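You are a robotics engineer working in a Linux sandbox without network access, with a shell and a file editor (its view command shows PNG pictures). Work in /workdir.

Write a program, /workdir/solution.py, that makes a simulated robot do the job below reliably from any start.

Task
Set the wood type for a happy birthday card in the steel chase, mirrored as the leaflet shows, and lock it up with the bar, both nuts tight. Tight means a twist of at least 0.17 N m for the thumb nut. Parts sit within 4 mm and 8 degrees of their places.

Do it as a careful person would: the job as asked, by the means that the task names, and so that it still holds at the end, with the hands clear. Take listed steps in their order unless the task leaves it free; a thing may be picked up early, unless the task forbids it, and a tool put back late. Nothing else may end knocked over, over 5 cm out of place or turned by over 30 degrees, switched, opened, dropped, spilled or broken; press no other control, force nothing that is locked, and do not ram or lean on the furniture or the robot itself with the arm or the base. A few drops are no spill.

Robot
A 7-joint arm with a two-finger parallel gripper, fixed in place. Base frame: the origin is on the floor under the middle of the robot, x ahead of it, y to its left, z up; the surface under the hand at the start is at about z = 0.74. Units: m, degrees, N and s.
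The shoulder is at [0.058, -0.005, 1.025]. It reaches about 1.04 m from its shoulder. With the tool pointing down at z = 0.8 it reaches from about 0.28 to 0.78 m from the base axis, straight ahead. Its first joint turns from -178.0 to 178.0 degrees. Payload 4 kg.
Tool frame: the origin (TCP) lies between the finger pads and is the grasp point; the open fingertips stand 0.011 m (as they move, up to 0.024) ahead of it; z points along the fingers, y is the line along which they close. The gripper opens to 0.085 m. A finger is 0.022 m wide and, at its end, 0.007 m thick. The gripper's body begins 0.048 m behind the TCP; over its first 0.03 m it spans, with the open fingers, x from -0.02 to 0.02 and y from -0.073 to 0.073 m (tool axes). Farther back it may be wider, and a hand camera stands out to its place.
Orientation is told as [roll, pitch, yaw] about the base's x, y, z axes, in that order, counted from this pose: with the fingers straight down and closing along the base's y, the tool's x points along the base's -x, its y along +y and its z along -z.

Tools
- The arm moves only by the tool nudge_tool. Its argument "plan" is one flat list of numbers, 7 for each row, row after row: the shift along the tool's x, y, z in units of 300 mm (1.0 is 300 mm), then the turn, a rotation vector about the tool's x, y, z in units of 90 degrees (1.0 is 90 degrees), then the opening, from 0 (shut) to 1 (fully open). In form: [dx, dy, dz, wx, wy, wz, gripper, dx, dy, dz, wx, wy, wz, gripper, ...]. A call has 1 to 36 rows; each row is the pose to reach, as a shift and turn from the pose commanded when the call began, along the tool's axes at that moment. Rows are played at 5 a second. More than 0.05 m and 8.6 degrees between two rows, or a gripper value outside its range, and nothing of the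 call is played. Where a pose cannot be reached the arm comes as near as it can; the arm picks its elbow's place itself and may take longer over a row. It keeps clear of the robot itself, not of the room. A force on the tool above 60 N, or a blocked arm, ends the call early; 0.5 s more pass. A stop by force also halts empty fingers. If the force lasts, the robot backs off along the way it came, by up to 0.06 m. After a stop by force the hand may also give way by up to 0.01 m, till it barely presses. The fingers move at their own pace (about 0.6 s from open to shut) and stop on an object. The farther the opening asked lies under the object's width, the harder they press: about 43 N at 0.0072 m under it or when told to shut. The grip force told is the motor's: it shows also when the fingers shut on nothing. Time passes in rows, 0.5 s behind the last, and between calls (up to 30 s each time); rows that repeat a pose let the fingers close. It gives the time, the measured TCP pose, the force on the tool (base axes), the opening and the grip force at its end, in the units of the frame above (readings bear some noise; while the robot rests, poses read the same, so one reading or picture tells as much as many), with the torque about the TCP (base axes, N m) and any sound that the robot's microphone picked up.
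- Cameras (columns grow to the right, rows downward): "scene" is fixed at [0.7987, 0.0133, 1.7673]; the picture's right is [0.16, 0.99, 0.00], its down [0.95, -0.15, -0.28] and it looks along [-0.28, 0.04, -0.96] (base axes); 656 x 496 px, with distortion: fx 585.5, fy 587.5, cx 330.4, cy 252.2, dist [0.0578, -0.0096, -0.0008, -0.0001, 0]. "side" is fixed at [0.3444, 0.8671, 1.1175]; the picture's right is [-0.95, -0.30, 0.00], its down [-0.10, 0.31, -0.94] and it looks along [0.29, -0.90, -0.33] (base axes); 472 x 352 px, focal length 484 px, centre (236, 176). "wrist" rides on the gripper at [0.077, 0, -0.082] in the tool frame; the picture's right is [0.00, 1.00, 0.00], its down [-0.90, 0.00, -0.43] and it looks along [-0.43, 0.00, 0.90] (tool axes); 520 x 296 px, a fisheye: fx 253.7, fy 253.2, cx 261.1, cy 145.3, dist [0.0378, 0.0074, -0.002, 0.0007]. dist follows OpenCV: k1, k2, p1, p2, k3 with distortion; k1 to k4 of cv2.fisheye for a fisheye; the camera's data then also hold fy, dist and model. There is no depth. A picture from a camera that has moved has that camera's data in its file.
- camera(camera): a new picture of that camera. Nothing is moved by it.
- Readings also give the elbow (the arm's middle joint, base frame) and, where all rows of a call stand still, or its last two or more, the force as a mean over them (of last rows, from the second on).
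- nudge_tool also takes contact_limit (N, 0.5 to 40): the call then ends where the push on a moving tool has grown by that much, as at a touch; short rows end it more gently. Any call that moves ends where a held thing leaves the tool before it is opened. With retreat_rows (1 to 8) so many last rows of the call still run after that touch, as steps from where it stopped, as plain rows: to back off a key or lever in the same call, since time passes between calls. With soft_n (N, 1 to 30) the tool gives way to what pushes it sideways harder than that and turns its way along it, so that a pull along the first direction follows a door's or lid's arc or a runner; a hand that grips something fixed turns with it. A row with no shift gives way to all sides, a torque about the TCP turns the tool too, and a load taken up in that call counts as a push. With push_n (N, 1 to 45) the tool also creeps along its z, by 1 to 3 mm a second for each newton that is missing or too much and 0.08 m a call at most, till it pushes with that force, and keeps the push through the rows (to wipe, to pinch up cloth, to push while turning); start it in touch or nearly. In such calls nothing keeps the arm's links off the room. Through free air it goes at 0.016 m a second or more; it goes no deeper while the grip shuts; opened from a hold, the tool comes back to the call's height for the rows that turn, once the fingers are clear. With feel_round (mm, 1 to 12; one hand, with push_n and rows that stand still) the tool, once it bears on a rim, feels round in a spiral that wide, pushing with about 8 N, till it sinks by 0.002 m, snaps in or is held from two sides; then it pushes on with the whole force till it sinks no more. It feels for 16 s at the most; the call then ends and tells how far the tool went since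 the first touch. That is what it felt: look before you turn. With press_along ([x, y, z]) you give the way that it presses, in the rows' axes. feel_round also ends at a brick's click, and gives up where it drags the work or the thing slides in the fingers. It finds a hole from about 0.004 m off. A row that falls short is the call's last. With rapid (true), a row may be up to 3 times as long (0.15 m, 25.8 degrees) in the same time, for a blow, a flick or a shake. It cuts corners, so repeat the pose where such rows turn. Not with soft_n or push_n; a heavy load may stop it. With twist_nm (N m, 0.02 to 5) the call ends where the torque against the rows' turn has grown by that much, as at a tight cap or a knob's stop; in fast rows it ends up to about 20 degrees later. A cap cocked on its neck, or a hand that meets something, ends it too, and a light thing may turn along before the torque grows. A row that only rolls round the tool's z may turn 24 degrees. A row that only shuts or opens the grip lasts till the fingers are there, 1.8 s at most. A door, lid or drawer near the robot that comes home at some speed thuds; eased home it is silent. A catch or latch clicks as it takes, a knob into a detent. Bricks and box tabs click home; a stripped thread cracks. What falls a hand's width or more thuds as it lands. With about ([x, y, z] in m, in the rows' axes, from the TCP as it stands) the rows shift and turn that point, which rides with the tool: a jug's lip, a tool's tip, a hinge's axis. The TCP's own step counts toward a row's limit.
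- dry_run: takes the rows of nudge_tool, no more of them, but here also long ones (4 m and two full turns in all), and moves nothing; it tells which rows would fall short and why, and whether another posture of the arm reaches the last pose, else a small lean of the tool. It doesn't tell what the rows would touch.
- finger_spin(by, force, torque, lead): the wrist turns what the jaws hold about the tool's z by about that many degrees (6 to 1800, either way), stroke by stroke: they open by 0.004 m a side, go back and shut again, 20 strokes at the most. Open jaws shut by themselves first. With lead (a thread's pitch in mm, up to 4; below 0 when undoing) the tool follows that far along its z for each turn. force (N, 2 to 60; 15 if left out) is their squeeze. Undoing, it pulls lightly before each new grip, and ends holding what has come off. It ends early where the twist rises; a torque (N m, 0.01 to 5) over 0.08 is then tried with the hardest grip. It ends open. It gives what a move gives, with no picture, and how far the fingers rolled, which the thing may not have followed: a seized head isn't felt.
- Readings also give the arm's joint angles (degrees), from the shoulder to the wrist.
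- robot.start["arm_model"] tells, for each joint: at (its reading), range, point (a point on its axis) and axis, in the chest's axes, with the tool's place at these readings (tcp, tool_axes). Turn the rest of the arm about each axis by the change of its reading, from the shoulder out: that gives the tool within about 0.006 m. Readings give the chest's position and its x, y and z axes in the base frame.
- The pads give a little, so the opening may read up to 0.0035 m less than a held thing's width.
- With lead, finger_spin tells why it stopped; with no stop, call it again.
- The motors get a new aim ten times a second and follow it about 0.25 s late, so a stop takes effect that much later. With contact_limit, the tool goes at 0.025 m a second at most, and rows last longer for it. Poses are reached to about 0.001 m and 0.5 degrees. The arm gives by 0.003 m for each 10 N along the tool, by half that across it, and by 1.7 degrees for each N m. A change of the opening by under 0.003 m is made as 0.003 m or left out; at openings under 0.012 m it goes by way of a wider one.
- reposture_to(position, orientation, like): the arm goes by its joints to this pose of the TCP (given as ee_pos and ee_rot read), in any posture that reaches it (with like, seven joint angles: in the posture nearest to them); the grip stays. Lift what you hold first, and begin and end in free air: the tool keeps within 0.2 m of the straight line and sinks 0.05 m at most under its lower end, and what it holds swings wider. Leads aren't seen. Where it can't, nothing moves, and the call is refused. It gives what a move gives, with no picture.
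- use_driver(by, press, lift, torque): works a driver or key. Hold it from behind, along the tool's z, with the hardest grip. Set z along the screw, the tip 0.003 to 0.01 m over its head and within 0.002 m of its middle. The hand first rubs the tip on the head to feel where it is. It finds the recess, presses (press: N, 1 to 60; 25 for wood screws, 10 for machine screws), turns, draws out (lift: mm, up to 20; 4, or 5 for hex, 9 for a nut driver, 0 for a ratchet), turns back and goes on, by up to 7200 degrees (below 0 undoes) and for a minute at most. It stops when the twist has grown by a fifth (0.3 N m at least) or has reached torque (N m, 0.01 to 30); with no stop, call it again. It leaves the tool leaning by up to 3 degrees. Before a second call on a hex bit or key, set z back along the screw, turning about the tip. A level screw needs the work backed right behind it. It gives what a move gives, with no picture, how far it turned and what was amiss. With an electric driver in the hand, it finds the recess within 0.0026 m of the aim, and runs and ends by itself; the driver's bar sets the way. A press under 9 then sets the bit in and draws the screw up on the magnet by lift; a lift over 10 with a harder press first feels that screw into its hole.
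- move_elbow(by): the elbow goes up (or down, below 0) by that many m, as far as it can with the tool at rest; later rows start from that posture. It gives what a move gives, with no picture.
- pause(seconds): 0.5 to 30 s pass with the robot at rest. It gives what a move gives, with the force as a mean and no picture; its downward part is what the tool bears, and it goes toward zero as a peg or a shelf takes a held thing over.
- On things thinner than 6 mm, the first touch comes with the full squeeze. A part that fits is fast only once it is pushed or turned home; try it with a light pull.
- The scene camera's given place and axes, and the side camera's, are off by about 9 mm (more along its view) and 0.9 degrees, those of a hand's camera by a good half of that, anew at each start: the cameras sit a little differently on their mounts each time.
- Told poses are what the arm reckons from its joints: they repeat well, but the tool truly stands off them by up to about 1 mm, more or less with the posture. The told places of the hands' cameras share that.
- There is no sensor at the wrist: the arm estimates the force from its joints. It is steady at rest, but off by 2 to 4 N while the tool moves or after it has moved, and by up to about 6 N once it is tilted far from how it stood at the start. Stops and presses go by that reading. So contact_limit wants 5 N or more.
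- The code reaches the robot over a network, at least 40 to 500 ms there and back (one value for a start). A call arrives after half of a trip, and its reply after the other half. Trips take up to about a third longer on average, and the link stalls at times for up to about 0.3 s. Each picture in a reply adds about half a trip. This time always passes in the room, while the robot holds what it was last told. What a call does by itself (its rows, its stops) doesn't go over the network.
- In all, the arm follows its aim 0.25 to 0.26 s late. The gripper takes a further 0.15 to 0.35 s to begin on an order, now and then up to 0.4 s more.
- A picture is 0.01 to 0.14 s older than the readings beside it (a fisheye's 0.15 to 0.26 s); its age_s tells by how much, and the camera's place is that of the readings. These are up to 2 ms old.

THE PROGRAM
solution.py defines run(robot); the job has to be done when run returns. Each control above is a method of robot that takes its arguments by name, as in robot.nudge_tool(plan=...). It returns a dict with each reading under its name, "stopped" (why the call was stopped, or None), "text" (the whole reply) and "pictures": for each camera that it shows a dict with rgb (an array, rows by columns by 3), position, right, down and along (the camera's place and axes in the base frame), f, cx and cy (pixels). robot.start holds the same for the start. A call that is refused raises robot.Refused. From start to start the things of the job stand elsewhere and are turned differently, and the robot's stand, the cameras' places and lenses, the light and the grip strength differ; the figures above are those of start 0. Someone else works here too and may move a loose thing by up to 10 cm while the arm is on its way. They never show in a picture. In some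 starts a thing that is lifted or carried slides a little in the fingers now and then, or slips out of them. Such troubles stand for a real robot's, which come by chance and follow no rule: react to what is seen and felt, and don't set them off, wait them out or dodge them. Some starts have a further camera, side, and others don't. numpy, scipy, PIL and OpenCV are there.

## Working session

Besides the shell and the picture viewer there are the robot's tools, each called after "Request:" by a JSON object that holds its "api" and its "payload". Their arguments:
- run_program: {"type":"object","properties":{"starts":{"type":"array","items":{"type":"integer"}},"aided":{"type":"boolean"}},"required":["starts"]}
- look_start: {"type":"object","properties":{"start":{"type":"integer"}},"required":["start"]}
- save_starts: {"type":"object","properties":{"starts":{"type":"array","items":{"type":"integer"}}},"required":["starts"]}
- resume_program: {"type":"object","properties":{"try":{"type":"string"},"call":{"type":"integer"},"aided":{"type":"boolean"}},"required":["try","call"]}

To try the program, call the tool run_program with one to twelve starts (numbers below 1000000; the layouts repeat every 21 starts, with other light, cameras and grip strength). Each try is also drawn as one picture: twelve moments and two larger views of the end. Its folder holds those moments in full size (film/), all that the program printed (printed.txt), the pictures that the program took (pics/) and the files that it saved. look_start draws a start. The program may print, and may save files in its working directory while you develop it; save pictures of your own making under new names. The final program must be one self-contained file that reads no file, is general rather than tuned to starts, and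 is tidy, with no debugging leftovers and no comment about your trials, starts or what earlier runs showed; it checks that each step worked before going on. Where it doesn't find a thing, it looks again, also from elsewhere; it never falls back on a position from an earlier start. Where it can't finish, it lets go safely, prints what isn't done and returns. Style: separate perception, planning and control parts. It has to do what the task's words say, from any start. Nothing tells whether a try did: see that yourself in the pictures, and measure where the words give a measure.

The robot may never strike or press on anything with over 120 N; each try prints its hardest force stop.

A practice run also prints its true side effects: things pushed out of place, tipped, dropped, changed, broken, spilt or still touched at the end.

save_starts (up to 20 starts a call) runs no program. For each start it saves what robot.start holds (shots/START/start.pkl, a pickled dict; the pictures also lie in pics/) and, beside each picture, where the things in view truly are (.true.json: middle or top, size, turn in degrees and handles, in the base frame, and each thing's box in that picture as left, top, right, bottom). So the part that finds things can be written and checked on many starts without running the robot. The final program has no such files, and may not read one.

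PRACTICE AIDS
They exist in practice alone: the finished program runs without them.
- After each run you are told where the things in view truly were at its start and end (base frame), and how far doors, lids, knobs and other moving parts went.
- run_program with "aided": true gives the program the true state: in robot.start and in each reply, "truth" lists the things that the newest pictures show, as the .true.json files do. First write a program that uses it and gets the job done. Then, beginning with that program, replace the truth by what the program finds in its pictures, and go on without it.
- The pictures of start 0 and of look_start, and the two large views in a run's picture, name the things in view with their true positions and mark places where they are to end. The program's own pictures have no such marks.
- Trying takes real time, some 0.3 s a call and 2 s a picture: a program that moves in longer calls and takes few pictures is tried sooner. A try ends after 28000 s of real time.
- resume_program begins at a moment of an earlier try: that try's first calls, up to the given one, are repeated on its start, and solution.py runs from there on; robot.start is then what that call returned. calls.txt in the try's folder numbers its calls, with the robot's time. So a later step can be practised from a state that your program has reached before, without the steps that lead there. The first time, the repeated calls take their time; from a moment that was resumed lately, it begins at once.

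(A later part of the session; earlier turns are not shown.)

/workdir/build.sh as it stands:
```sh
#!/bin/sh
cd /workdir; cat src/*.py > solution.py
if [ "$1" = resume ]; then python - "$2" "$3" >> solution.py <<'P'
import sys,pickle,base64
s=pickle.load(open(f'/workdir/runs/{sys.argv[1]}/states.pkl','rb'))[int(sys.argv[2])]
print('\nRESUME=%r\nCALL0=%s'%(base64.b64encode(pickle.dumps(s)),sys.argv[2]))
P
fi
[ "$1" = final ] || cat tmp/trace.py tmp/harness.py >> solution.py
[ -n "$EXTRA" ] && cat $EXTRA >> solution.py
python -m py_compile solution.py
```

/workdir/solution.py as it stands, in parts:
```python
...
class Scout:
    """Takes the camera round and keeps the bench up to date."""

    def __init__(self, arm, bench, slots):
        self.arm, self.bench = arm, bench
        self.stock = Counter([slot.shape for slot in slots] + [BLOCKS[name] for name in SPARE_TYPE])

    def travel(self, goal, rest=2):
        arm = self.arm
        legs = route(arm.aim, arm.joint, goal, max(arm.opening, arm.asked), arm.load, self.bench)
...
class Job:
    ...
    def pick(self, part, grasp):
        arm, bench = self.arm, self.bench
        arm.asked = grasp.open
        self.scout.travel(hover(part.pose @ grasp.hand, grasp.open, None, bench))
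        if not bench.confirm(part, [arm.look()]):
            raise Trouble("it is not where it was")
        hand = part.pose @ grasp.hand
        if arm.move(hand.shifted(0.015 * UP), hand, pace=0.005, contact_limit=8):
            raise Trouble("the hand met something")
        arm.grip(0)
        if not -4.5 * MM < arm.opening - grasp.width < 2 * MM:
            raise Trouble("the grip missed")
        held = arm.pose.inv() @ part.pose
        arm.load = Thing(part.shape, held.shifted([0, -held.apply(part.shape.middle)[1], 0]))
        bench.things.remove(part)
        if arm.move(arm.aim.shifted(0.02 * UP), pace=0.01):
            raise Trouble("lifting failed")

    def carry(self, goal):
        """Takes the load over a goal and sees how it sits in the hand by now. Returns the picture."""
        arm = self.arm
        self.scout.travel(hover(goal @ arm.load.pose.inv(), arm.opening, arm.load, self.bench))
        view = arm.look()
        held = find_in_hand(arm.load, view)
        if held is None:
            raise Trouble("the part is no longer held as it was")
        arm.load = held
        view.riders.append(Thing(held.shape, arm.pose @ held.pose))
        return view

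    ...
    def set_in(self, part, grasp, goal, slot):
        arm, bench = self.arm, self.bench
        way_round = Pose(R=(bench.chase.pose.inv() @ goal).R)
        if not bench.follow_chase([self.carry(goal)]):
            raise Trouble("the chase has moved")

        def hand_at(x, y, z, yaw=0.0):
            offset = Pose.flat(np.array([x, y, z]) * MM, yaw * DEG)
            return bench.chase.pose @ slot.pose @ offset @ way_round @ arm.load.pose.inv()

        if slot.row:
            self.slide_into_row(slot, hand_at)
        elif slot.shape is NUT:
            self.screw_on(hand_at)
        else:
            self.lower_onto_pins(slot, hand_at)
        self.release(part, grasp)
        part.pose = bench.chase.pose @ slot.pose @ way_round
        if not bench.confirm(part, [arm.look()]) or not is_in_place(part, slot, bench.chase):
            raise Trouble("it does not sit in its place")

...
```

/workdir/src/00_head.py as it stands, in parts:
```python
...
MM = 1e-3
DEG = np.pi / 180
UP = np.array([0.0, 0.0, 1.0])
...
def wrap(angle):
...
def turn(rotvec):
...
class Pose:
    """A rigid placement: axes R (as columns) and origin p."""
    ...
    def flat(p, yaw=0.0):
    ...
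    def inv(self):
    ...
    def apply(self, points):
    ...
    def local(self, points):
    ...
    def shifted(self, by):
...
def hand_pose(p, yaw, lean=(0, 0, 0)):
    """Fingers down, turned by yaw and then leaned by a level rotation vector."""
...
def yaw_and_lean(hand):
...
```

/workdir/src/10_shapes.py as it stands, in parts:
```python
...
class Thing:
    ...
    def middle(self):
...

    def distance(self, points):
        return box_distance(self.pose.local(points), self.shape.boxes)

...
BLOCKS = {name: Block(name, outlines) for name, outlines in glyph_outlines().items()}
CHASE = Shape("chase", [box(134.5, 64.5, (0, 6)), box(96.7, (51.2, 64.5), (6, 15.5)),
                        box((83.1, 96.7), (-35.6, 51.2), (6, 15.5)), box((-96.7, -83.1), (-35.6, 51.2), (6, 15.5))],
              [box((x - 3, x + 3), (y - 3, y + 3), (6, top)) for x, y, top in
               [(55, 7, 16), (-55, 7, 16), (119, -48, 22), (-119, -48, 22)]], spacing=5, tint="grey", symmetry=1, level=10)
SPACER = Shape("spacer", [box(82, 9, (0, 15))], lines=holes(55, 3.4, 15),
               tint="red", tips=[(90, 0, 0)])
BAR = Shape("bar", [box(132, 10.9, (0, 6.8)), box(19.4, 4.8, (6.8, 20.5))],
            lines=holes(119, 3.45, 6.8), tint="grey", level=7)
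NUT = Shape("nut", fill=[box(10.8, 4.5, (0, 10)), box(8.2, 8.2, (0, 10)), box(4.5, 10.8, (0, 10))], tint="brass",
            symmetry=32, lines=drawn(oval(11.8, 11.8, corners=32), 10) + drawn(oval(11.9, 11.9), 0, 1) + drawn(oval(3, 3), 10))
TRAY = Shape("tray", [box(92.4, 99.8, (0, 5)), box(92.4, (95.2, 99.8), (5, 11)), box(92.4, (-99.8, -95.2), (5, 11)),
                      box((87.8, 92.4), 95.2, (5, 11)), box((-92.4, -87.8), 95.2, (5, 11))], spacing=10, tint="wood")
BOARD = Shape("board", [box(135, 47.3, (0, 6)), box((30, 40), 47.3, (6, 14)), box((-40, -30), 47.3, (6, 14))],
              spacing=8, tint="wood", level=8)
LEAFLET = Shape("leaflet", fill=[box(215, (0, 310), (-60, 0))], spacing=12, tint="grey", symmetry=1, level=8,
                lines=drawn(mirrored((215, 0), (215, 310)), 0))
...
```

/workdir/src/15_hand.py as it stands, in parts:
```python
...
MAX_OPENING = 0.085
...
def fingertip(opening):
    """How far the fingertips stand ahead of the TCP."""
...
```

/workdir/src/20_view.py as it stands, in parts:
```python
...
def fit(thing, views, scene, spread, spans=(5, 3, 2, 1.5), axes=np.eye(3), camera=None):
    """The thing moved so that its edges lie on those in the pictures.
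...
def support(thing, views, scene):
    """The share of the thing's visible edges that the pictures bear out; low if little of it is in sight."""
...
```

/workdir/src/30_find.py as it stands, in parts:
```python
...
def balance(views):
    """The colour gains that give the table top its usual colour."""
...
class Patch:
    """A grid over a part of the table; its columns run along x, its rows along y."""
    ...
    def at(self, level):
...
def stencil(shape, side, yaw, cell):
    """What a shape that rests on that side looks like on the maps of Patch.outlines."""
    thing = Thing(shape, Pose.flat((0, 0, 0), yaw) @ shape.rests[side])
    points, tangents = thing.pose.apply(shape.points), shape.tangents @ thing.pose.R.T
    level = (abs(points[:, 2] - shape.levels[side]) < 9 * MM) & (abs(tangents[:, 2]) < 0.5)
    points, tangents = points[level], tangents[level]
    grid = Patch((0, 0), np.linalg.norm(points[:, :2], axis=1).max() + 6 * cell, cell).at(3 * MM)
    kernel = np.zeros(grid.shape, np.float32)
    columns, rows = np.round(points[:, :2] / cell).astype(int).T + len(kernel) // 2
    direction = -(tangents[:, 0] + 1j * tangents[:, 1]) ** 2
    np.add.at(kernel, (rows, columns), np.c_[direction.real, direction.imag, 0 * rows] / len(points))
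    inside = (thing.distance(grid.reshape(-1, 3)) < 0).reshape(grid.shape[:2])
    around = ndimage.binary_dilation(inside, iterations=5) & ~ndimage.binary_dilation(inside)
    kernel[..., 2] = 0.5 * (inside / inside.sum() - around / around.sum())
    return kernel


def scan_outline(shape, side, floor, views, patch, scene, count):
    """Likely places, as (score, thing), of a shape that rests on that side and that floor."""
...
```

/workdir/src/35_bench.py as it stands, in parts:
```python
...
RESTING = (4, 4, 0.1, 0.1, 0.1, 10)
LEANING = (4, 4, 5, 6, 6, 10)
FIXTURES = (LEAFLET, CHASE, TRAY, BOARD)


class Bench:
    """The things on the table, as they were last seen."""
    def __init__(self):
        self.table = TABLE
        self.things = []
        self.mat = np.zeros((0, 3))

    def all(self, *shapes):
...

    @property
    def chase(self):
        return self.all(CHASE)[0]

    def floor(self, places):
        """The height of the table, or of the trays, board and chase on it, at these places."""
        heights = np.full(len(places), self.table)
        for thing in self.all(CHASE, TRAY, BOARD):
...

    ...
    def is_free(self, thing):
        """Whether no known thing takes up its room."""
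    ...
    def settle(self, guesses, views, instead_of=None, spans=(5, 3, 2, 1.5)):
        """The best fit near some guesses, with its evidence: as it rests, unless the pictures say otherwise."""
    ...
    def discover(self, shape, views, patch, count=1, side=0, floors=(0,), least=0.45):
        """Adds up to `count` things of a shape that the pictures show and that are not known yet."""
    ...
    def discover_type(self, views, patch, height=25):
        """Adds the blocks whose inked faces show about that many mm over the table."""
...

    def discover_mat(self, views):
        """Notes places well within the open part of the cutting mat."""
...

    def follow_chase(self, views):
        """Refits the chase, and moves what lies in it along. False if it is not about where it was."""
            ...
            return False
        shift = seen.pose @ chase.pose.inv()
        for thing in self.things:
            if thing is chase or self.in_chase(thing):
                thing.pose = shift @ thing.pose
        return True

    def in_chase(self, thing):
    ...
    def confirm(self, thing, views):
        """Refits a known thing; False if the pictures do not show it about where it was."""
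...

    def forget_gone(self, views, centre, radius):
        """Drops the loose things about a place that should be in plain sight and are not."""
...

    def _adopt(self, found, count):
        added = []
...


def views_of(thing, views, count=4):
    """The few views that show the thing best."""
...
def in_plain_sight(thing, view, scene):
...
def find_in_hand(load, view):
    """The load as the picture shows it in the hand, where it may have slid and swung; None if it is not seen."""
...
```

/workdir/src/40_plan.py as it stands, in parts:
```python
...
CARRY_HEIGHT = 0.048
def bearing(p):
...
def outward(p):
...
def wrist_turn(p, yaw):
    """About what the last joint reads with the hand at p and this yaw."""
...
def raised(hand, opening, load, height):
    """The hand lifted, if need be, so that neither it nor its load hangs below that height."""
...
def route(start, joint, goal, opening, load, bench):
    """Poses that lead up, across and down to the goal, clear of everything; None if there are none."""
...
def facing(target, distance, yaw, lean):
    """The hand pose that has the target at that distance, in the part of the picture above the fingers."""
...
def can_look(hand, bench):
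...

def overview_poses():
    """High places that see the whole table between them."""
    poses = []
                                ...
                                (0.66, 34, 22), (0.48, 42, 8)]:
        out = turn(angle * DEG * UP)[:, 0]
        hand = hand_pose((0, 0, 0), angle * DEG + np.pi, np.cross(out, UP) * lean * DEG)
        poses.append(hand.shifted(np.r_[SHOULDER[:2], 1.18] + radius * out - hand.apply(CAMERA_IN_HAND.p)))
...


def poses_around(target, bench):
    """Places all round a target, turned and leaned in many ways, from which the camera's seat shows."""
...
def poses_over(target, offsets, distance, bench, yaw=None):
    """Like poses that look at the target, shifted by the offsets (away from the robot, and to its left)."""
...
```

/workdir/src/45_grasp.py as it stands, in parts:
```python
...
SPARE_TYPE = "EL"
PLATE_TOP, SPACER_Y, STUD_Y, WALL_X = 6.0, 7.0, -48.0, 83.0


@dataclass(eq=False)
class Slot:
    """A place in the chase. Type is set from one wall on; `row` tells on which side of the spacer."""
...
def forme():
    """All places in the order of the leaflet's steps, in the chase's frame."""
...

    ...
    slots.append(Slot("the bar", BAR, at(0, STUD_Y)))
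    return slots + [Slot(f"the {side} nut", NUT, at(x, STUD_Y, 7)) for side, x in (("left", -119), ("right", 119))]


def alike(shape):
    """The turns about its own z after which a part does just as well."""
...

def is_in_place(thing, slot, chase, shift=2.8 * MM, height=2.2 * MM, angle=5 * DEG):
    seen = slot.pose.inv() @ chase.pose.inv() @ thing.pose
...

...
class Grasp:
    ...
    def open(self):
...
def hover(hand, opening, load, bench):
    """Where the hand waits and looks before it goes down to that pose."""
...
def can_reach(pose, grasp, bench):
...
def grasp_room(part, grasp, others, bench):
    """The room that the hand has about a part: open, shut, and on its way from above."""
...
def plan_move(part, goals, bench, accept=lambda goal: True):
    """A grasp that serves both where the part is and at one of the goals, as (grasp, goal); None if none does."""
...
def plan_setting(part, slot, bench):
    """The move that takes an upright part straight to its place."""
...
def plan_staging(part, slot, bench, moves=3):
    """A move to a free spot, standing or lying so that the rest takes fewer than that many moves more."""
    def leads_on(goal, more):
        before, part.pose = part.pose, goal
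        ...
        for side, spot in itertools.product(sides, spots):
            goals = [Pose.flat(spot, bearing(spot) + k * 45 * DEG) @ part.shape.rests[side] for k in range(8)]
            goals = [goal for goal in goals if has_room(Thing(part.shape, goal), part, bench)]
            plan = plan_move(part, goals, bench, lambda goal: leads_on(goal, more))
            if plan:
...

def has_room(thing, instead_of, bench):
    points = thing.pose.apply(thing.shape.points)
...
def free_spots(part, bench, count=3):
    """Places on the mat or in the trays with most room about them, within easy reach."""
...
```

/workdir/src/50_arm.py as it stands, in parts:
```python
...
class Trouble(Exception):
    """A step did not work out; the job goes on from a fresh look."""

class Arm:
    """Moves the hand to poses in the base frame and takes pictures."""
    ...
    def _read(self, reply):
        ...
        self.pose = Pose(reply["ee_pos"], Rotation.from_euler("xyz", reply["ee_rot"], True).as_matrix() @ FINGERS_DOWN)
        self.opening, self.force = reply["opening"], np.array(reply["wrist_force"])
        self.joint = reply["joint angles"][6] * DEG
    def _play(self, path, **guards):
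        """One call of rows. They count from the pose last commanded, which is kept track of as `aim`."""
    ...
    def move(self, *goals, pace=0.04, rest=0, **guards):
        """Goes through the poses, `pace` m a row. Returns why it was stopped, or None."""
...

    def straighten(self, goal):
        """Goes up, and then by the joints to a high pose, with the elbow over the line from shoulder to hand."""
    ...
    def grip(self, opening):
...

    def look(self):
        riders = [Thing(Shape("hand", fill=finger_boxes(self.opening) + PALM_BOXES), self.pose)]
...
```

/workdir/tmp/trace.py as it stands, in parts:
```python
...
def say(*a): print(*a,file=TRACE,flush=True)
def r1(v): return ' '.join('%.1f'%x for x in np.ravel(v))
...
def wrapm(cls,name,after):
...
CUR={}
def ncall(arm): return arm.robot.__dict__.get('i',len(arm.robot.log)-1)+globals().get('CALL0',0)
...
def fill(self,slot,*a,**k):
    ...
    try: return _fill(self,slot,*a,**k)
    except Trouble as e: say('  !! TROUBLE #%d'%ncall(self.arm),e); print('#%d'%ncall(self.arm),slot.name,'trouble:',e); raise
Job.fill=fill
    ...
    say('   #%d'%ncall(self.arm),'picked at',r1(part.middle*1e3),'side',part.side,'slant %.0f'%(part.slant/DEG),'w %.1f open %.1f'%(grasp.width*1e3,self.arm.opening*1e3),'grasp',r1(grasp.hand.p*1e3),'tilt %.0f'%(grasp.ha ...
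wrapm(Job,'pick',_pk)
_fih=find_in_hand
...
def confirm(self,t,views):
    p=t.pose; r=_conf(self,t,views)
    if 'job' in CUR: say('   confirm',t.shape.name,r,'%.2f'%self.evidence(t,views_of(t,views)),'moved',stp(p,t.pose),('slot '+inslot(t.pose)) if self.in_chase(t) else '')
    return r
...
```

View /workdir/tmp/a.png

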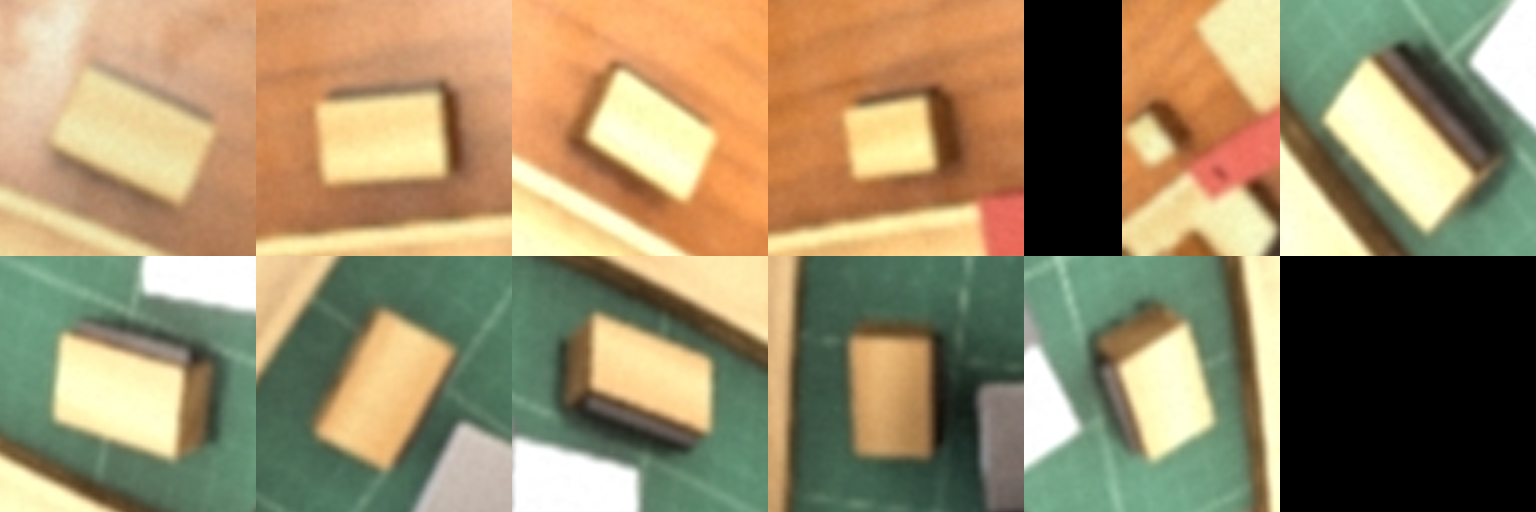

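```bash
cd /workdir; python - <<'E'
import glob,json,numpy as np
for s in range(20):
    T=json.load(open(glob.glob(f'shots/{s}/pics/*scene.true.json')[0]))
    T=T if isinstance(T,list) else T.get('things',T)
    c=[t for t in T if 'chase' in t['name']]
    print(s,[(np.round(t['centre'],2).tolist(),t['yaw']) for t in c],[ (t['name'][:8],t['tilt']) for t in T if t.get('tilt')],end=' | ')
E
python - <<'E'
s=open('/workdir/src/30_find.py').read()
s=s.replace("+ 6 * cell, cell).at(3 * MM)","+ 6 * cell, cell).at(4 * MM)")
open('/workdir/src/30_find.py','w').write(s)

s=open('/workdir/src/35_bench.py').read()
old=s[s.index("    def forget_gone"):s.index("    def _adopt")]
new='''    def reread(self, block, view):
        """Whether a close look bears out a block's letter and which way round it stands; corrects them if not."""
        turns = np.arange(0, 360, 45 if block.shape.name == "*" else 180) * DEG
        rivals = [Thing(shape, block.pose @ Pose.flat((0, 0, 0), angle)) for shape in BLOCKS.values()
                  if shape.width == block.shape.width for angle in turns[:len(turns) // (1 + shape.reversible)]]
        evidence, best = self.settle(rivals, [view], block, (2, 1.5))
        if evidence < self.evidence(block, [view]) + 0.05:
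            return True
        block.shape, block.pose = best.shape, best.pose
        return False

    def gauge(self, nut, seat, view):
        """Refits a nut on a stud; False if it is not seen there."""
        fits = [fit(Thing(NUT, seat.shifted(height * MM * UP)), [view], [], ON_STUD, (3, 2, 1.5)) for height in (0, 2, 4, 6)]
        best = max(fits, key=lambda thing: support(thing, [view], []))
        nut.pose = best.pose
        return support(best, [view], []) > 0.5

    def review(self, views, centre, radius):
        """Refits the parts about a place, and drops those that should be in plain sight there and are not."""
        for thing in [t for t in self.things if t.shape not in FIXTURES]:
            if np.linalg.norm((thing.middle - centre)[:2]) < radius + thing.shape.radius:
                clear = [view for view in views_of(thing, views) if in_plain_sight(thing, view, self.things)]
                if clear and not self.confirm(thing, clear):
                    self.things.remove(thing)

'''
s=s.replace(old,new)
s=s.replace("LEANING = (4, 4, 5, 6, 6, 10)\n","LEANING = (4, 4, 5, 6, 6, 10)\nON_STUD = (0.4, 0.4, 3, 1, 1, 0.1)\n")
s=s.replace('''    def discover_mat(self''','''    def suspects(self, shape, views, patch):
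        """The few places that look most like this block lying on a side."""
        found = []
        for side in (1, 3, 5):
            for score, guess in scan_outline(shape, side, self.table + 3 * MM, views, patch, self.all(LEAFLET), 30):
                restings = [thing for thing in self.restings(guess) if self.is_free(thing)] if score > 0.45 else []
                if restings:
                    close = views_of(guess, views)
                    thing = self.settle(restings, close)[1]
                    found.append((score + support(thing, close, self.things), thing))
        places = []
        for score, thing in sorted(found, key=lambda entry: -entry[0]):
            if score > 1.05 and all(np.linalg.norm(thing.middle - other.middle) > 0.02 for other in places):
                places.append(thing)
        return places[:3]

    def identify(self, suspect, shapes, views):
        """Adds the block of one of these shapes that lies there on any side, if pictures from all round show one."""
        guesses = [Thing(shape, Pose.flat([*suspect.middle[:2], self.table], suspect.heading + k * 90 * DEG) @ rest)
                   for shape in shapes for rest in shape.rests for k in range(4)]
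        evidence, thing = self.settle([t for guess in guesses for t in self.restings(guess)], views, spans=(4, 2.5, 1.5))
        return self._adopt([(evidence, thing)] if evidence > 0.55 else [], 1)

    def discover_mat(self''')
open('/workdir/src/35_bench.py','w').write(s)

s=open('/workdir/src/10_shapes.py').read()
s=s.replace('''    def distance(self, points):''','''    @property
    def heading(self):
        """How far it is turned about the upright from that rest."""
        return (self.pose @ self.shape.rests[self.side].inv()).yaw

    def distance(self, points):''')
open('/workdir/src/10_shapes.py','w').write(s)

s=open('/workdir/src/40_plan.py').read()
s=s.replace('''def overview_poses():
    """High places that see the whole table between them."""''','''def overview_poses(swing=0):
    """High places that see the whole table between them, all swung round the robot by so many degrees."""''')
s=s.replace('''        out = turn(angle * DEG * UP)[:, 0]
        hand = hand_pose((0, 0, 0), angle * DEG + np.pi,''','''        out = turn((angle + swing) * DEG * UP)[:, 0]
        hand = hand_pose((0, 0, 0), (angle + swing) * DEG + np.pi,''')
s+='''

def poses_beside(thing, bench):
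    """Places that see a thing aslant from its four sides, as far as they can be reached, and one from above."""
    poses = poses_over(thing.middle, [(0, 0)], 0.16, bench)
    for k in range(4):
        side = turn((thing.heading + k * 90 * DEG) * UP)[:, 0]
        yaws = sorted((thing.heading + (k + 1) * 90 * DEG + half for half in (0, np.pi)),
                      key=lambda yaw: abs(wrist_turn(thing.middle, yaw)))
        options = (facing(thing.middle, height, yaw, lean * DEG * np.cross(outward(thing.middle), UP)).shifted(aside * side)
                   for height, aside in [(0.16, 0.14), (0.2, 0.14), (0.17, 0.09)] for lean in (0, 15, 30) for yaw in yaws)
        poses += itertools.islice((hand for hand in options if can_look(hand, bench)), 1)
    return poses
'''
open('/workdir/src/40_plan.py','w').write(s)

s=open('/workdir/src/45_grasp.py').read()
old=s[s.index("def is_in_place"):s.index("@dataclass(eq=False)\nclass Grasp")]
new='''def is_in_place(thing, slot, chase, shift=2.8 * MM, angle=5 * DEG):
    """Whether a part sits in that place. Type has its row's play; a nut may still stand high on its stud."""
    seen = slot.pose.inv() @ chase.pose.inv() @ thing.pose
    offset = seen.p - [abs(slot.row) * ROW_PLAY / 2 * MM, 0, 0]
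    twist = 0 if slot.shape is NUT else min(abs(wrap(seen.yaw - other.yaw)) for other in alike(slot.shape))
    return (thing.shape is slot.shape and thing.side == 0 and np.hypot(*offset[:2]) < shift
            and -2.2 * MM < offset[2] < 2.2 * MM + (slot.let_go if slot.shape is NUT else 0)
            and max(twist, seen.tilt) < min(angle, shift / slot.shape.radius))


'''
s=s.replace(old,new)
s=s.replace("PLATE_TOP, SPACER_Y, STUD_Y, WALL_X = 6.0, 7.0, -48.0, 83.0","PLATE_TOP, SPACER_Y, STUD_Y, WALL_X, ROW_PLAY = 6.0, 7.0, -48.0, 83.0, 2.5")
s=s.replace('NUT, at(x, STUD_Y, 7)) for side','NUT, at(x, STUD_Y, 7), 6 * MM) for side')
s=s.replace('''    """A move to a free spot, standing or lying so that the rest takes fewer than that many moves more."""
''','''    """A move to a free spot, standing or lying so that the way to its slot takes at most that many moves more."""
''')
s=s.replace('''def has_room(thing, instead_of, bench):''','''def free_poses(part, side, spot, bench):
    """The poses in which a part has room to rest on that side at that spot."""
    poses = [Pose.flat(spot, bearing(spot) + k * 45 * DEG) @ part.shape.rests[side] for k in range(8)]
    return [pose for pose in poses if has_room(Thing(part.shape, pose), part, bench)]


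def plan_clearing(part, bench):
    """A move that takes a part out of the way."""
    return plan_move(part, [pose for spot in free_spots(part, bench) for pose in free_poses(part, part.side, spot, bench)], bench)


def plan_parking(part, grasp, bench):
    """Where a part that is held can be put down: where it came from, or else at a free spot."""
    goals = [pose for spot in free_spots(part, bench) for pose in free_poses(part, part.side, spot, bench)]
    goals = [goal for goal in goals if can_reach(goal, grasp, bench)
             and grasp_room(Thing(part.shape, goal), grasp, bench.things, bench) > 0]
    return goals[0] if goals and (bench.in_chase(part) or part.slant > 5 * DEG) else part.pose


def in_the_way(slot, things, bench):
    """Those of the things that take up the room which a part needs on its way into the slot."""
    place = bench.chase.pose @ slot.pose
    path = [Thing(slot.shape, place @ Pose([x * MM, 0, z * MM])) for x, z in [(0, 0), (5 * abs(slot.row), 12), (0, 25)]]
    return [thing for thing in things
            if min(step.distance(thing.pose.apply(thing.shape.points)).min() for step in path) < 0]


def has_room(thing, instead_of, bench):''')
s=s.replace('''            goals = [Pose.flat(spot, bearing(spot) + k * 45 * DEG) @ part.shape.rests[side] for k in range(8)]
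            goals = [goal for goal in goals if has_room(Thing(part.shape, goal), part, bench)]
            plan = plan_move(part, goals, bench, lambda goal: leads_on(goal, more))''','''            plan = plan_move(part, free_poses(part, side, spot, bench), bench, lambda goal: leads_on(goal, more))''')
open('/workdir/src/45_grasp.py','w').write(s)

s=open('/workdir/src/50_arm.py').read()
s=s.replace('''self.opening, self.force = reply["opening"], np.array(reply["wrist_force"])''','''self.opening, self.force, self.twist = reply["opening"], np.array(reply["wrist_force"]), reply["moment"][2]''')
s=s.replace('''    def straighten(self''','''    def roll(self, angle, sink=0.0, step=23 * DEG):
        """Turns the hand about its fingers, clockwise as it looks, and advances it by `sink` meanwhile."""
        count = int(abs(angle) / step) + 1
        path = [self.aim @ Pose.flat((0, 0, t * sink), t * angle) for t in np.arange(1, count + 1) / count]
        for first in range(0, count, 7):
            stopped = self._play(path[first:first + 7])
            if stopped:
                raise Trouble(stopped)

    def rise(self, height):
        """Straight up, until neither the hand nor its load hangs below that height."""
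        return self.move(raised(self.aim, self.opening, self.load, height), pace=0.015, rest=2)

    def straighten(self''')
s=s.replace('''    def look(self):''','''    def grips(self, width):
        return -4.5 * MM < self.opening - width < 2.5 * MM

    def look(self):''')
open('/workdir/src/50_arm.py','w').write(s)
E
cat > src/60_job.py <<'E'


# =============================================================================
# Control: looking
# =============================================================================

WHOLE_TABLE = Patch((0.6, 0), (0.42, 0.75), 4 * MM)
TRIANGLE = [(-0.03, -0.06), (0.04, 0), (-0.03, 0.06)]
SQUARE = [(-0.06, -0.06), (0.05, -0.06), (0.05, 0.06), (-0.06, 0.06)]
LINE = [(0, -0.12), (0, 0), (0, 0.12)]


class Scout:
    """Takes the camera round and keeps the bench up to date."""

    def __init__(self, arm, bench, slots):
        self.arm, self.bench = arm, bench
        self.stock = Counter([slot.shape for slot in slots] + [BLOCKS[name] for name in SPARE_TYPE])

    def travel(self, goal, rest=2):
        arm = self.arm
        legs = route(arm.aim, arm.joint, goal, max(arm.opening, arm.asked), arm.load, self.bench)
        if legs is None:
            raise Trouble("there is no clear way")
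        stopped = arm.move(*legs or [goal], rest=rest)
        if stopped:
            raise Trouble(stopped)

    def look_from(self, poses):
        self.arm.asked = MAX_OPENING
        views = []
        for pose in poses:
            self.travel(pose)
            views.append(self.arm.look())
        return views

    def look_at(self, place, offsets=TRIANGLE, distance=0.22):
        place = np.r_[place[:2], self.bench.table + 0.015]
        return self.look_from(poses_over(place, offsets, distance, self.bench, yaw_and_lean(self.arm.aim)[0]))

    def missing(self):
        return self.stock - Counter(thing.shape for thing in self.bench.things)

    def get_bearings(self):
        """Finds everything afresh. Only what was set in the chase is looked for where it was."""
        arm, bench = self.arm, self.bench
        first_time = not bench.all(CHASE)
        contents = [] if first_time else [Thing(thing.shape, bench.chase.pose.inv() @ thing.pose)
                                          for thing in bench.things if bench.in_chase(thing)]
        far = self.find_chase()
        chase = bench.chase
        bench.things += [Thing(thing.shape, chase.pose @ thing.pose) for thing in contents]
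        close = self.look_from(poses_around(chase.pose.p, bench))
        bench.move_chase(fit(chase, far + close, bench.things, (9, 9, 3, 0.3, 0.3, 5), (12, 8, 5, 3, 2, 1.5),
                             camera=arm.camera if first_time else None).pose)
        bench.table = chase.pose.p[2]
        bench.review(close, chase.pose.p, CHASE.radius)
        bench.discover_mat(far)
        for shape, count in [(TRAY, 2), (BOARD, 1)]:
            bench.discover(shape, far, WHOLE_TABLE, count, least=0.2)
        for thing in sorted(bench.all(TRAY, BOARD), key=lambda thing: thing.pose.p[1]):
            close += self.look_from(poses_over(thing.pose.p, LINE if thing.shape is BOARD else SQUARE, 0.25, bench))
            bench.confirm(thing, close)
        self.take_stock(close, *bench.extent())

    def find_chase(self):
        """Looks over the whole table, from other places if need be, and starts the bench anew."""
        arm, bench = self.arm, self.bench
        for swing in (0, 10, -10):
            arm.straighten(overview_poses(swing)[0])
            views = self.look_from(overview_poses(swing))
            arm.camera.gain = balance(views)
            bench.things = []
            bench.discover(LEAFLET, views, WHOLE_TABLE, least=0.2)
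            if bench.discover(CHASE, views, WHOLE_TABLE, least=0.2):
                return views
        raise Trouble("the chase is not to be seen")

    def take_stock(self, views, centre, half):
        """Adds whichever missing parts the pictures show about a place, with a closer look at those that lie."""
        bench = self.bench
        for shape in (BAR, SPACER):
            if self.missing()[shape]:
                bench.discover(shape, views, Patch(centre[:2], half + shape.radius, 3 * MM), floors=[10])
        patch = Patch(centre[:2], half, 1.3 * MM)
        if self.missing()[NUT]:
            bench.discover(NUT, views, patch, self.missing()[NUT], floors=[3])
        bench.discover_type(views, patch)
        for shape in {shape.width: shape for shape in self.missing_type()}.values():
            for suspect in bench.suspects(shape, views, patch):
                if self.missing_type() and bench.is_free(suspect):
                    around = self.look_from(poses_beside(suspect, bench))
                    bench.identify(suspect, self.missing_type(), around or views_of(suspect, views))

    def missing_type(self):
        return [shape for shape in self.missing() if isinstance(shape, Block)]

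    def look_again(self, place):
        """Brings what is known about one place up to date."""
        views = self.look_at(place)
        if views:
            self.bench.review(views, place, 0.13)
            self.take_stock(views, place, 0.14)

    def search(self, shape, origin):
        """Looks at all the table near the work, from a place outward, until no part of that shape is missing."""
        centre, half = self.bench.extent()
        places = Patch(centre, half - 0.12, 0.18).at(self.bench.table).reshape(-1, 3)
        for place in sorted(places, key=lambda place: np.linalg.norm(place - origin)):
            if self.missing()[shape]:
                self.look_again(place)


# =============================================================================
# Control: handling one part
# =============================================================================

NUT_WIDTH, NUT_OPEN, STROKE = 0.024, 0.030, 260 * DEG
TIGHT = 0.23


class Setter:
    """Picks parts up, puts them down, sets them in the chase and tightens the nuts."""

    def __init__(self, arm, bench, scout):
        self.arm, self.bench, self.scout = arm, bench, scout

    def pick(self, part, grasp):
        arm, bench = self.arm, self.bench
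        arm.asked = grasp.open
        self.scout.travel(hover(part.pose @ grasp.hand, grasp.open, None, bench))
        view = arm.look()
        if not bench.confirm(part, [view]):
            bench.things.remove(part)
            raise Trouble("it is not where it was")
        if isinstance(part.shape, Block) and part.side == 0 and not bench.reread(part, view):
            raise Trouble("it is not what it seemed")
        hand = part.pose @ grasp.hand
        if arm.move(hand.shifted(0.015 * UP), hand, pace=0.005, contact_limit=8):
            raise Trouble("the hand met something")
        arm.grip(0)
        if not arm.grips(grasp.width):
            arm.grip(grasp.open)
            raise Trouble("the grip missed")
        held = arm.pose.inv() @ part.pose
        arm.load = Thing(part.shape, held.shifted([0, -held.apply(part.shape.middle)[1], 0]))
        bench.things.remove(part)
        if arm.move(arm.aim.shifted(0.02 * UP), pace=0.005, contact_limit=20):
            raise Trouble("it did not come up")

    def carry(self, grasp, goal):
        """Takes the load over a goal and sees how it sits in the hand by now. Returns the picture."""
        arm = self.arm
        self.scout.travel(hover(goal @ arm.load.pose.inv(), arm.opening, arm.load, self.bench))
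        view = arm.look()
        held = find_in_hand(arm.load, view) if arm.grips(grasp.width) else None
        if held is None:
            raise Trouble("it is no longer held as it was")
        arm.load = held
        view.riders.append(Thing(held.shape, arm.pose @ held.pose))
        return view

    def release(self, part, grasp, pose):
        """Lets go of the load, which comes to rest at that pose, and lifts the hand off it."""
        arm = self.arm
        arm.grip(grasp.open)
        arm.load, part.pose = None, pose
        self.bench.things.append(part)
        arm.move(hover(arm.aim, grasp.open, None, self.bench), pace=0.015, rest=2)

    def put_down(self, part, grasp, goal):
        """Lowers the load, from over the goal, until it touches down."""
        arm = self.arm
        hand = goal @ arm.load.pose.inv()
        arm.move(hand.shifted(0.02 * UP), hand.shifted(-MM * UP), pace=0.003, contact_limit=6)
        self.release(part, grasp, goal)

    def shift(self, part, grasp, goal):
        """Moves a part to another place outside the chase."""
        self.pick(part, grasp)
        self.carry(grasp, goal)
        self.put_down(part, grasp, goal)
        if not self.bench.confirm(part, [self.arm.look()]):
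            self.bench.things.remove(part)
            raise Trouble("it did not stay as it was put down")

    def park(self, part, grasp):
        """Gets rid of a load that cannot be taken to its goal."""
        arm = self.arm
        if arm.grips(grasp.width):
            goal = plan_parking(part, grasp, self.bench)
            self.scout.travel(hover(goal @ arm.load.pose.inv(), arm.opening, arm.load, self.bench))
            self.put_down(part, grasp, goal)
        arm.load = None

    def set_in(self, part, grasp, goal, slot):
        """Takes a part to its slot. Where it does not go down, it is lifted, looked at and tried again."""
        arm, bench = self.arm, self.bench
        way_round = Pose(R=turn(round((bench.chase.pose.inv() @ goal).yaw / DEG) * DEG * UP))
        self.pick(part, grasp)
        for dx, dy in [(0, 0), (0, 0), (1.2, 0), (0, -1.2), (-1.2, 0), (0, 1.2)]:
            if not bench.follow_chase([self.carry(grasp, goal)]):
                raise Trouble("the chase has moved")
            place = bench.chase.pose @ slot.pose

            def hand_at(x, y, z):
                return place @ Pose(np.array([x + dx, y + dy, z]) * MM) @ way_round @ arm.load.pose.inv()

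            (self.slide_into_row if slot.row else self.lower_onto_pins)(slot, hand_at)
            if not arm.grips(grasp.width):
                raise Trouble("it left the fingers")
            if place.local((arm.pose @ arm.load.pose).p)[2] < slot.let_go + 1.8 * MM:
                break
        else:
            raise Trouble("it does not go down")
        self.release(part, grasp, place.shifted(slot.let_go * UP * (slot.shape is NUT)) @ way_round)
        if not bench.confirm(part, [arm.look()]):
            bench.things.remove(part)
        if part not in bench.things or not is_in_place(part, slot, bench.chase):
            raise Trouble("it does not sit in its place")

    def slide_into_row(self, slot, hand_at):
        """Down beside its place, over to the spacer, down along it, and up against the row; then it eases off."""
        arm, depth = self.arm, slot.let_go / MM
        beside, along, against = (4.5, 1.5 * slot.row), 2.0 if slot.first else 1.0, -0.4 * slot.row
        if (arm.move(hand_at(*beside, 27), pace=0.01)
                or arm.move(hand_at(*beside, 12.8), pace=0.004, contact_limit=8)
                or arm.move(hand_at(along, against, 12.8), hand_at(along, against, depth), pace=0.002, contact_limit=10)):
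            return
        arm.move(hand_at(-0.6, against, depth), hand_at(-0.6, against, depth), hand_at(0.6, 0.3 * slot.row, depth),
                 pace=0.002, contact_limit=14)

    def lower_onto_pins(self, slot, hand_at):
        """Straight down. The bar first comes in from the front, and so pushes the type up to the spacer."""
        arm = self.arm
        front = [hand_at(0, -3, 28), hand_at(0, -3, 18.5)] if slot.shape is BAR else []
        if not arm.move(*front, hand_at(0, 0, 18.5 if front else 13), pace=0.005, rest=1, contact_limit=10):
            arm.move(hand_at(0, 0, -0.5), pace=0.002, contact_limit=6 if slot.shape is NUT else 8)

    def tighten(self, nut, slot):
        """Turns a nut down its stud, stroke by stroke, until the arm feels the twist that is asked for."""
        arm, bench = self.arm, self.bench

        def ready():
            seat = (bench.chase.pose @ slot.pose).p
            tips = max(nut.pose.p[2] + 2 * MM, seat[2] + 5 * MM)
            return hand_pose([*seat[:2], tips + fingertip(NUT_WIDTH)], bearing(seat) + np.pi + STROKE / 2)

        arm.asked = NUT_OPEN
        self.scout.travel(hover(ready(), NUT_OPEN, None, bench))
        idle = []
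        for _ in range(14):
            view = arm.look()
            bench.follow_chase([view])
            seat = bench.chase.pose @ slot.pose
            if not bench.gauge(nut, seat, view):
                bench.things.remove(nut)
                raise Trouble("it is not on its stud")
            if arm.move(ready(), pace=0.005, contact_limit=8):
                raise Trouble("the hand met something")
            idle.append(arm.twist)
            arm.grip(0)
            if not arm.grips(NUT_WIDTH):
                arm.grip(NUT_OPEN)
                raise Trouble("the grip missed")
            if seat.local(nut.pose.p)[2] > 1.2 * MM:
                arm.roll(STROKE, MM)
                idle.append(arm.twist)
                is_tight = False
            else:
                is_tight = self.feel_for_twist(np.mean(idle))
            arm.grip(NUT_OPEN)
            if is_tight:
                arm.rise(bench.table + CARRY_HEIGHT)
                return
            idle.append(arm.twist)
            arm.roll(-STROKE)
            idle.append(arm.twist)
        raise Trouble("it does not get tight")

    def feel_for_twist(self, idle, steps=20):
        """One slow stroke, which ends once the mean of five readings shows the twist."""
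        twists = []
        for _ in range(steps):
            self.arm.roll(STROKE / steps, 0.7 * MM / steps, 7 * DEG)
            twists.append(self.arm.twist - idle)
            if len(twists) >= 5 and np.mean(twists[-5:]) > TIGHT:
                return True
        return False


# =============================================================================
# Control: the job
# =============================================================================

class Job:
    """Fills the slots in their order, and looks again whenever a step has not worked."""

    def __init__(self, robot):
        self.arm, self.bench, self.slots = Arm(robot), Bench(), forme()
        self.scout = Scout(self.arm, self.bench, self.slots)
        self.setter = Setter(self.arm, self.bench, self.scout)
        self.tight, self.in_hand = set(), None

    def occupant(self, slot):
        return next((t for t in self.bench.all(slot.shape) if is_in_place(t, slot, self.bench.chase)), None)

    def to_do(self):
        if not self.bench.all(CHASE):
            return self.slots
        return [slot for slot in self.slots if not self.occupant(slot) or (slot.shape is NUT and slot not in self.tight)]

    def fill(self, slot):
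        """Brings a slot one move nearer to being done."""
        bench, setter = self.bench, self.setter
        if self.occupant(slot):
            setter.tighten(self.occupant(slot), slot)
            return self.tight.add(slot)
        done = [self.occupant(other) for other in self.slots[:self.slots.index(slot)]]
        loose = [thing for thing in bench.things if thing.shape not in FIXTURES and thing not in done]
        blocking = in_the_way(slot, loose, bench)
        parts = sorted((thing for thing in loose if thing.shape is slot.shape), key=lambda thing: thing not in blocking)
        if not parts:
            self.scout.search(slot.shape, self.arm.pose.p)
            if self.scout.missing()[slot.shape]:
                raise Trouble("it is not to be found")
            return None
        for thing in blocking:
            if thing is not parts[0]:
                return self.handle(setter.shift, thing, plan_clearing(thing, bench))
        parts = parts[:1] if blocking else parts
        for part in parts:
            plan = plan_setting(part, slot, bench)
            if plan:
                return self.handle(setter.set_in, part, plan, slot)
        for part in parts:
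            plan = plan_staging(part, slot, bench)
            if plan:
                return self.handle(setter.shift, part, plan)
        raise Trouble("the hand has no room to take it")

    def handle(self, action, part, plan, *more):
        if plan is None:
            raise Trouble("something is in the way")
        self.in_hand = part, plan[0]
        action(part, *plan, *more)

    def empty_hand(self):
        if self.arm.load:
            self.setter.park(*self.in_hand)
        self.arm.rise(self.bench.table + CARRY_HEIGHT)

    def recover(self, afresh):
        place = self.arm.pose.p
        self.empty_hand()
        if afresh:
            self.scout.get_bearings()
        else:
            self.scout.look_again(place)

    def inspect(self):
        """Looks at the whole forme, so that what is out of place counts as not done."""
        centre = self.bench.chase.pose.p
        views = self.scout.look_at(centre, LINE)
        self.bench.follow_chase(views)
        self.bench.review(views, centre, CHASE.radius)

    def work(self):
        """Returns why the job was given up, or None."""
        setbacks, step = Counter(), self.scout.get_bearings
        ...
E
```

```text
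0 [([0.57, 0.04, 0.75], -90.0)] [] | 1 [([0.53, 0.08, 0.75], -93.0)] [] | 2 [([0.53, -0.02, 0.75], -94.0)] [] | 3 [([0.59, -0.04, 0.75], -92.0)] [] | 4 [([0.48, -0.11, 0.75], -49.0)] [] | 5 [([0.58, 0.16, 0.75], -103.0)] [] | 6 [([0.53, 0.0, 0.75], -90.0)] [] | 7 [([0.59, 0.09, 0.75], -87.0)] [] | 8 [([0.54, 0.01, 0.75], -82.0)] [] | 9 [([0.52, -0.03, 0.75], -42.0)] [('letter i', 90)] | 10 [([0.52, 0.05, 0.75], -65.0)] [] | 11 [([0.52, 0.14, 0.75], 10.0)] [('letter i', 90)] | 12 [([0.54, 0.01, 0.75], -90.0)] [] | 13 [([0.52, 0.06, 0.75], -172.0)] [] | 14 [([0.6, 0.07, 0.75], -91.0)] [] | 15 [([0.6, -0.05, 0.75], -91.0)] [] | 16 [([0.52, -0.05, 0.75], 161.0)] [] | 17 [([0.53, 0.01, 0.75], -94.0)] [] | 18 [([0.71, -0.06, 0.75], 82.0)] [] | 19 [([0.49, 0.06, 0.75], 76.0)] [] | 
```

```bash
cd /workdir; python - <<'E'
s=open('src/60_job.py').read()
s=s[:s.index("    def work(self):")]+'''    def work(self):
        """Returns why the job was given up, or None once it is done."""
        setbacks, inspected, due = Counter(), set(), self.scout.get_bearings
        for _ in range(MOST_STEPS):
            slot = next(iter(self.to_do()), None)
            try:
                if due:
                    due()
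                    due = None
                elif (slot is None or slot.shape is BAR) and slot not in inspected:
                    self.inspect()
                    inspected.add(slot)
                elif slot:
                    inspected.discard(None)
                    self.fill(slot)
                else:
                    return None
            except Trouble as trouble:
                setbacks[slot] += 1
                if setbacks[slot] > MOST_SETBACKS:
                    return str(trouble)
                afresh = isinstance(trouble, Lost) or due == self.scout.get_bearings or setbacks[slot] % 3 == 0
                due = functools.partial(self.recover, afresh)
        return "it takes too many moves"

    def stand_back(self):
        """Leaves the hand empty, open and well above the work."""
        try:
            self.empty_hand()
        except Trouble:
            self.arm.move(self.arm.aim.shifted(-0.3 * UP), pace=0.004, contact_limit=6)
            self.arm.grip(self.arm.opening + 0.01)
            self.arm.load = None
        self.arm.rise(self.bench.table + 0.12)
        self.arm.grip(MAX_OPENING)


def run(robot):
    job = Job(robot)
    reason = job.work()
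    job.stand_back()
    if reason:
        print(f"Stopped ({reason}). Not done: {', '.join(slot.name for slot in job.to_do())}.")
    else:
        print("The type is set and locked up, and both nuts are tight.")
'''
s=s.replace('''class Job:
    """Fills''','''MOST_STEPS, MOST_SETBACKS = 150, 7


class Job:
    """Fills''')
s=s.replace('''        return [slot for slot in self.slots if not self.occupant(slot) or (slot.shape is NUT and slot not in self.tight)]''',
'''        locked = self.tight | {slot for slot in self.slots if slot.shape is BAR and self.tight}
        return [slot for slot in self.slots if slot not in locked and (slot.shape is NUT or not self.occupant(slot))]''')
s=s.replace('raise Trouble("the chase has moved")','raise Lost("the chase has moved")').replace('raise Trouble("the chase is not to be seen")','raise Lost("the chase is not to be seen")').replace('raise Trouble("it is not to be found")','raise Lost("it is not to be found")')
s=s.replace("        if afresh:\n","        if afresh or not self.bench.all(CHASE):\n")
open('src/60_job.py','w').write(s)
s=open('src/50_arm.py').read()
s=s.replace('''class Arm:''','''class Lost(Trouble):
    """Things stand so unlike what was known that the whole table wants a fresh look."""


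class Arm:''')
open('src/50_arm.py','w').write(s)
s=open('src/35_bench.py').read()
s=s.replace('''        shift = seen.pose @ chase.pose.inv()
        for thing in self.things:
            if thing is chase or self.in_chase(thing):
                thing.pose = shift @ thing.pose
        return True
''','''        self.move_chase(seen.pose)
        return True

    def move_chase(self, pose):
        shift = pose @ self.chase.pose.inv()
        for thing in [self.chase, *filter(self.in_chase, self.things)]:
            thing.pose = shift @ thing.pose
''')
s=s.replace('''    def floor(self''','''    def extent(self):
        """The middle and half the size of the part of the table where the work lies."""
        places = np.array([thing.pose.p[:2] for thing in self.all(CHASE, TRAY, BOARD)])
        return (places.min(0) + places.max(0)) / 2, np.ptp(places, axis=0) / 2 + 0.17

    def floor(self''')
open('src/35_bench.py','w').write(s)
t=open('tmp/trace.py').read()
t=t.replace("wrapm(Job,'pick',_pk)","wrapm(Setter,'pick',_pk)")
t=t.replace("""    except Trouble as e: say('  !! TROUBLE #%d'%ncall(self.arm),e); print('#%d'%ncall(self.arm),slot.name,'trouble:',e); raise""","""    except Trouble as e: say('  !! TROUBLE #%d'%ncall(self.arm),e); print('#%d'%ncall(self.arm),slot.name,'trouble:',str(e)[:60]); raise""")
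t=t.replace("""    if 'job' in CUR: say('   confirm'""","""    if 'job' in CUR and (not r or not CUR.get('review')): say('   confirm'""")
t+='''
_rv=Bench.review
def review(self,*a):
    CUR['review']=1; before=list(self.things); _rv(self,*a); CUR['review']=0
    say('   review dropped',[t.shape.name for t in before if t not in self.things])
Bench.review=review
wrapm(Bench,'_adopt',lambda b,r,*a:(r and 'job' in CUR or any(t.side for t in r)) and say('   adopt',[(t.shape.name,t.side,'%.0f'%(t.slant/DEG),r1(t.middle*1e3)) for t in r],['%.2f'%e for e,_ in a[0]][:6]))
wrapm(Bench,'suspects',lambda b,r,sh,*a:say('   suspects',sh.name,[(t.side,r1(t.middle*1e3)) for t in r]))
wrapm(Bench,'reread',lambda b,r,t,v:r or say('   reread ->',t.shape.name))
wrapm(Bench,'gauge',lambda b,r,nut,seat,v:say('   #%d gauge'%ncall(CUR['job'].arm),r,r1(seat.local(nut.pose.p)/MM),'%.2f'%support(nut,[v],[])))
_ft=Setter.feel_for_twist
def feel(self,idle,*a):
    n=len(self.arm.robot.log); r=_ft(self,idle,*a); say('   twist',r,'idle %.2f'%idle,' '.join('%.2f'%(x[2]['moment'][2]-idle) for x in self.arm.robot.log[n:]),'grip',self.arm.reply['gripper_force']); return r
Setter.feel_for_twist=feel
_rec=Job.recover
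def recover(self,afresh):
    say('  recover #%d'%ncall(self.arm),'afresh' if afresh else '')
    try: _rec(self,afresh)
    except Trouble as e: say('  !! TROUBLE in recovery #%d'%ncall(self.arm),e); print('#%d recovery trouble:'%ncall(self.arm),str(e)[:60]); raise
    say('   missing',[k.name for k in self.scout.missing()])
Job.recover=recover
wrapm(Setter,'shift',lambda s,r,part,g,goal:print('#%d staged'%ncall(s.arm),part.shape.name))
'''
open('tmp/trace.py','w').write(t)
E
./build.sh resume 016_start0 276
```

```text
(no output)
```

Request:
{"api": "resume_program", "payload": {"try": "016_start0", "call": 276}}

```text
start 0: the program ran to its end; ended at 566 s after 84 calls; force stops 0; side effects: chase nut is still touched; picture: runs/020_start0/film.png
truly, at the start (base frame, m): type chase middle [0.574, 0.042, 0.751], turned -90.0 degrees; daisy block middle [0.65, 0.377, 0.757], turned -87.0 degrees; letter h block middle [0.59, 0.273, 0.757], turned -89.0 degrees; letter a block middle [0.65, 0.325, 0.757], turned -92.0 degrees; letter p block middle [0.579, 0.389, 0.757], turned 142.0 degrees; letter p block middle [0.641, -0.285, 0.757], turned -97.0 degrees; letter y block middle [0.65, 0.273, 0.757], turned -90.0 degrees; daisy block middle [0.648, -0.181, 0.757], turned -94.0 degrees; letter b block middle [0.581, -0.28, 0.757], turned -96.0 degrees; letter i block middle [0.728, 0.275, 0.757], turned 169.0 degrees; letter r block middle [0.588, -0.163, 0.757], turned -151.0 degrees; letter t block middle [0.71, 0.325, 0.757], turned -93.0 degrees; letter h block middle [0.644, -0.233, 0.757], turned -92.0 degrees; letter d block middle [0.59, 0.325, 0.757], turned -91.0 degrees; letter a block middle [0.716, -0.293, 0.757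], turned -19.0 degrees; letter y block middle [0.744, -0.117, 0.752], turned -106.0 degrees
truly, at the end (base frame, m): type chase middle [0.572, 0.043, 0.751], turned -89.0 degrees; daisy block middle [0.604, 0.112, 0.758], turned 91.0 degrees; letter h block middle [0.606, 0.001, 0.758], turned -89.0 degrees; letter a block middle [0.606, 0.023, 0.758], turned -89.0 degrees; letter p block middle [0.605, 0.044, 0.758], turned -89.0 degrees; letter p block middle [0.605, 0.066, 0.758], turned -89.0 degrees; letter y block middle [0.605, 0.087, 0.758], turned -89.0 degrees; daisy block middle [0.606, -0.024, 0.758], turned 91.0 degrees; letter b block middle [0.554, -0.028, 0.758], turned -90.0 degrees; letter i block middle [0.553, -0.01, 0.758], turned -89.0 degrees; letter r block middle [0.554, 0.007, 0.758], turned -89.0 degrees; letter t block middle [0.553, 0.029, 0.758], turned -89.0 degrees; letter h block middle [0.553, 0.05, 0.758], turned -89.0 degrees; letter d block middle [0.553, 0.072, 0.758], turned -89.0 degrees; letter a block middle [0.552, 0.093, 0.758], turned -89.0 degrees; letter y block middle [0.552, 0.115, 0.758], turned -89.0 degrees
KE, MM)
    ~~~~~~~~^^^^^^^^^^^^
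  File "solution.py", line 1320, in roll
    stopped = self._play(path[first:first + 7])
  File "solution.py", line 1293, in _play
    self._read(self.robot.nudge_tool(plan=[float(value) for value in rows], **guards))
               ~~~~~~~~~~~~~~~~~~~~~^^^^^^^^^^^^^^^^^^^^^^^^^^^^^^^^^^^^^^^^^^^^^^^^^
  File "solution.py", line 1857, in call
    try: r=getattr(s.r,name)(**kw)
           ~~~~~~~~~~~~~~~~~^^^^^^
           ~~~~~~~~~~~~^^
Refused: row 1 steps farther than a row can; nothing moved
```

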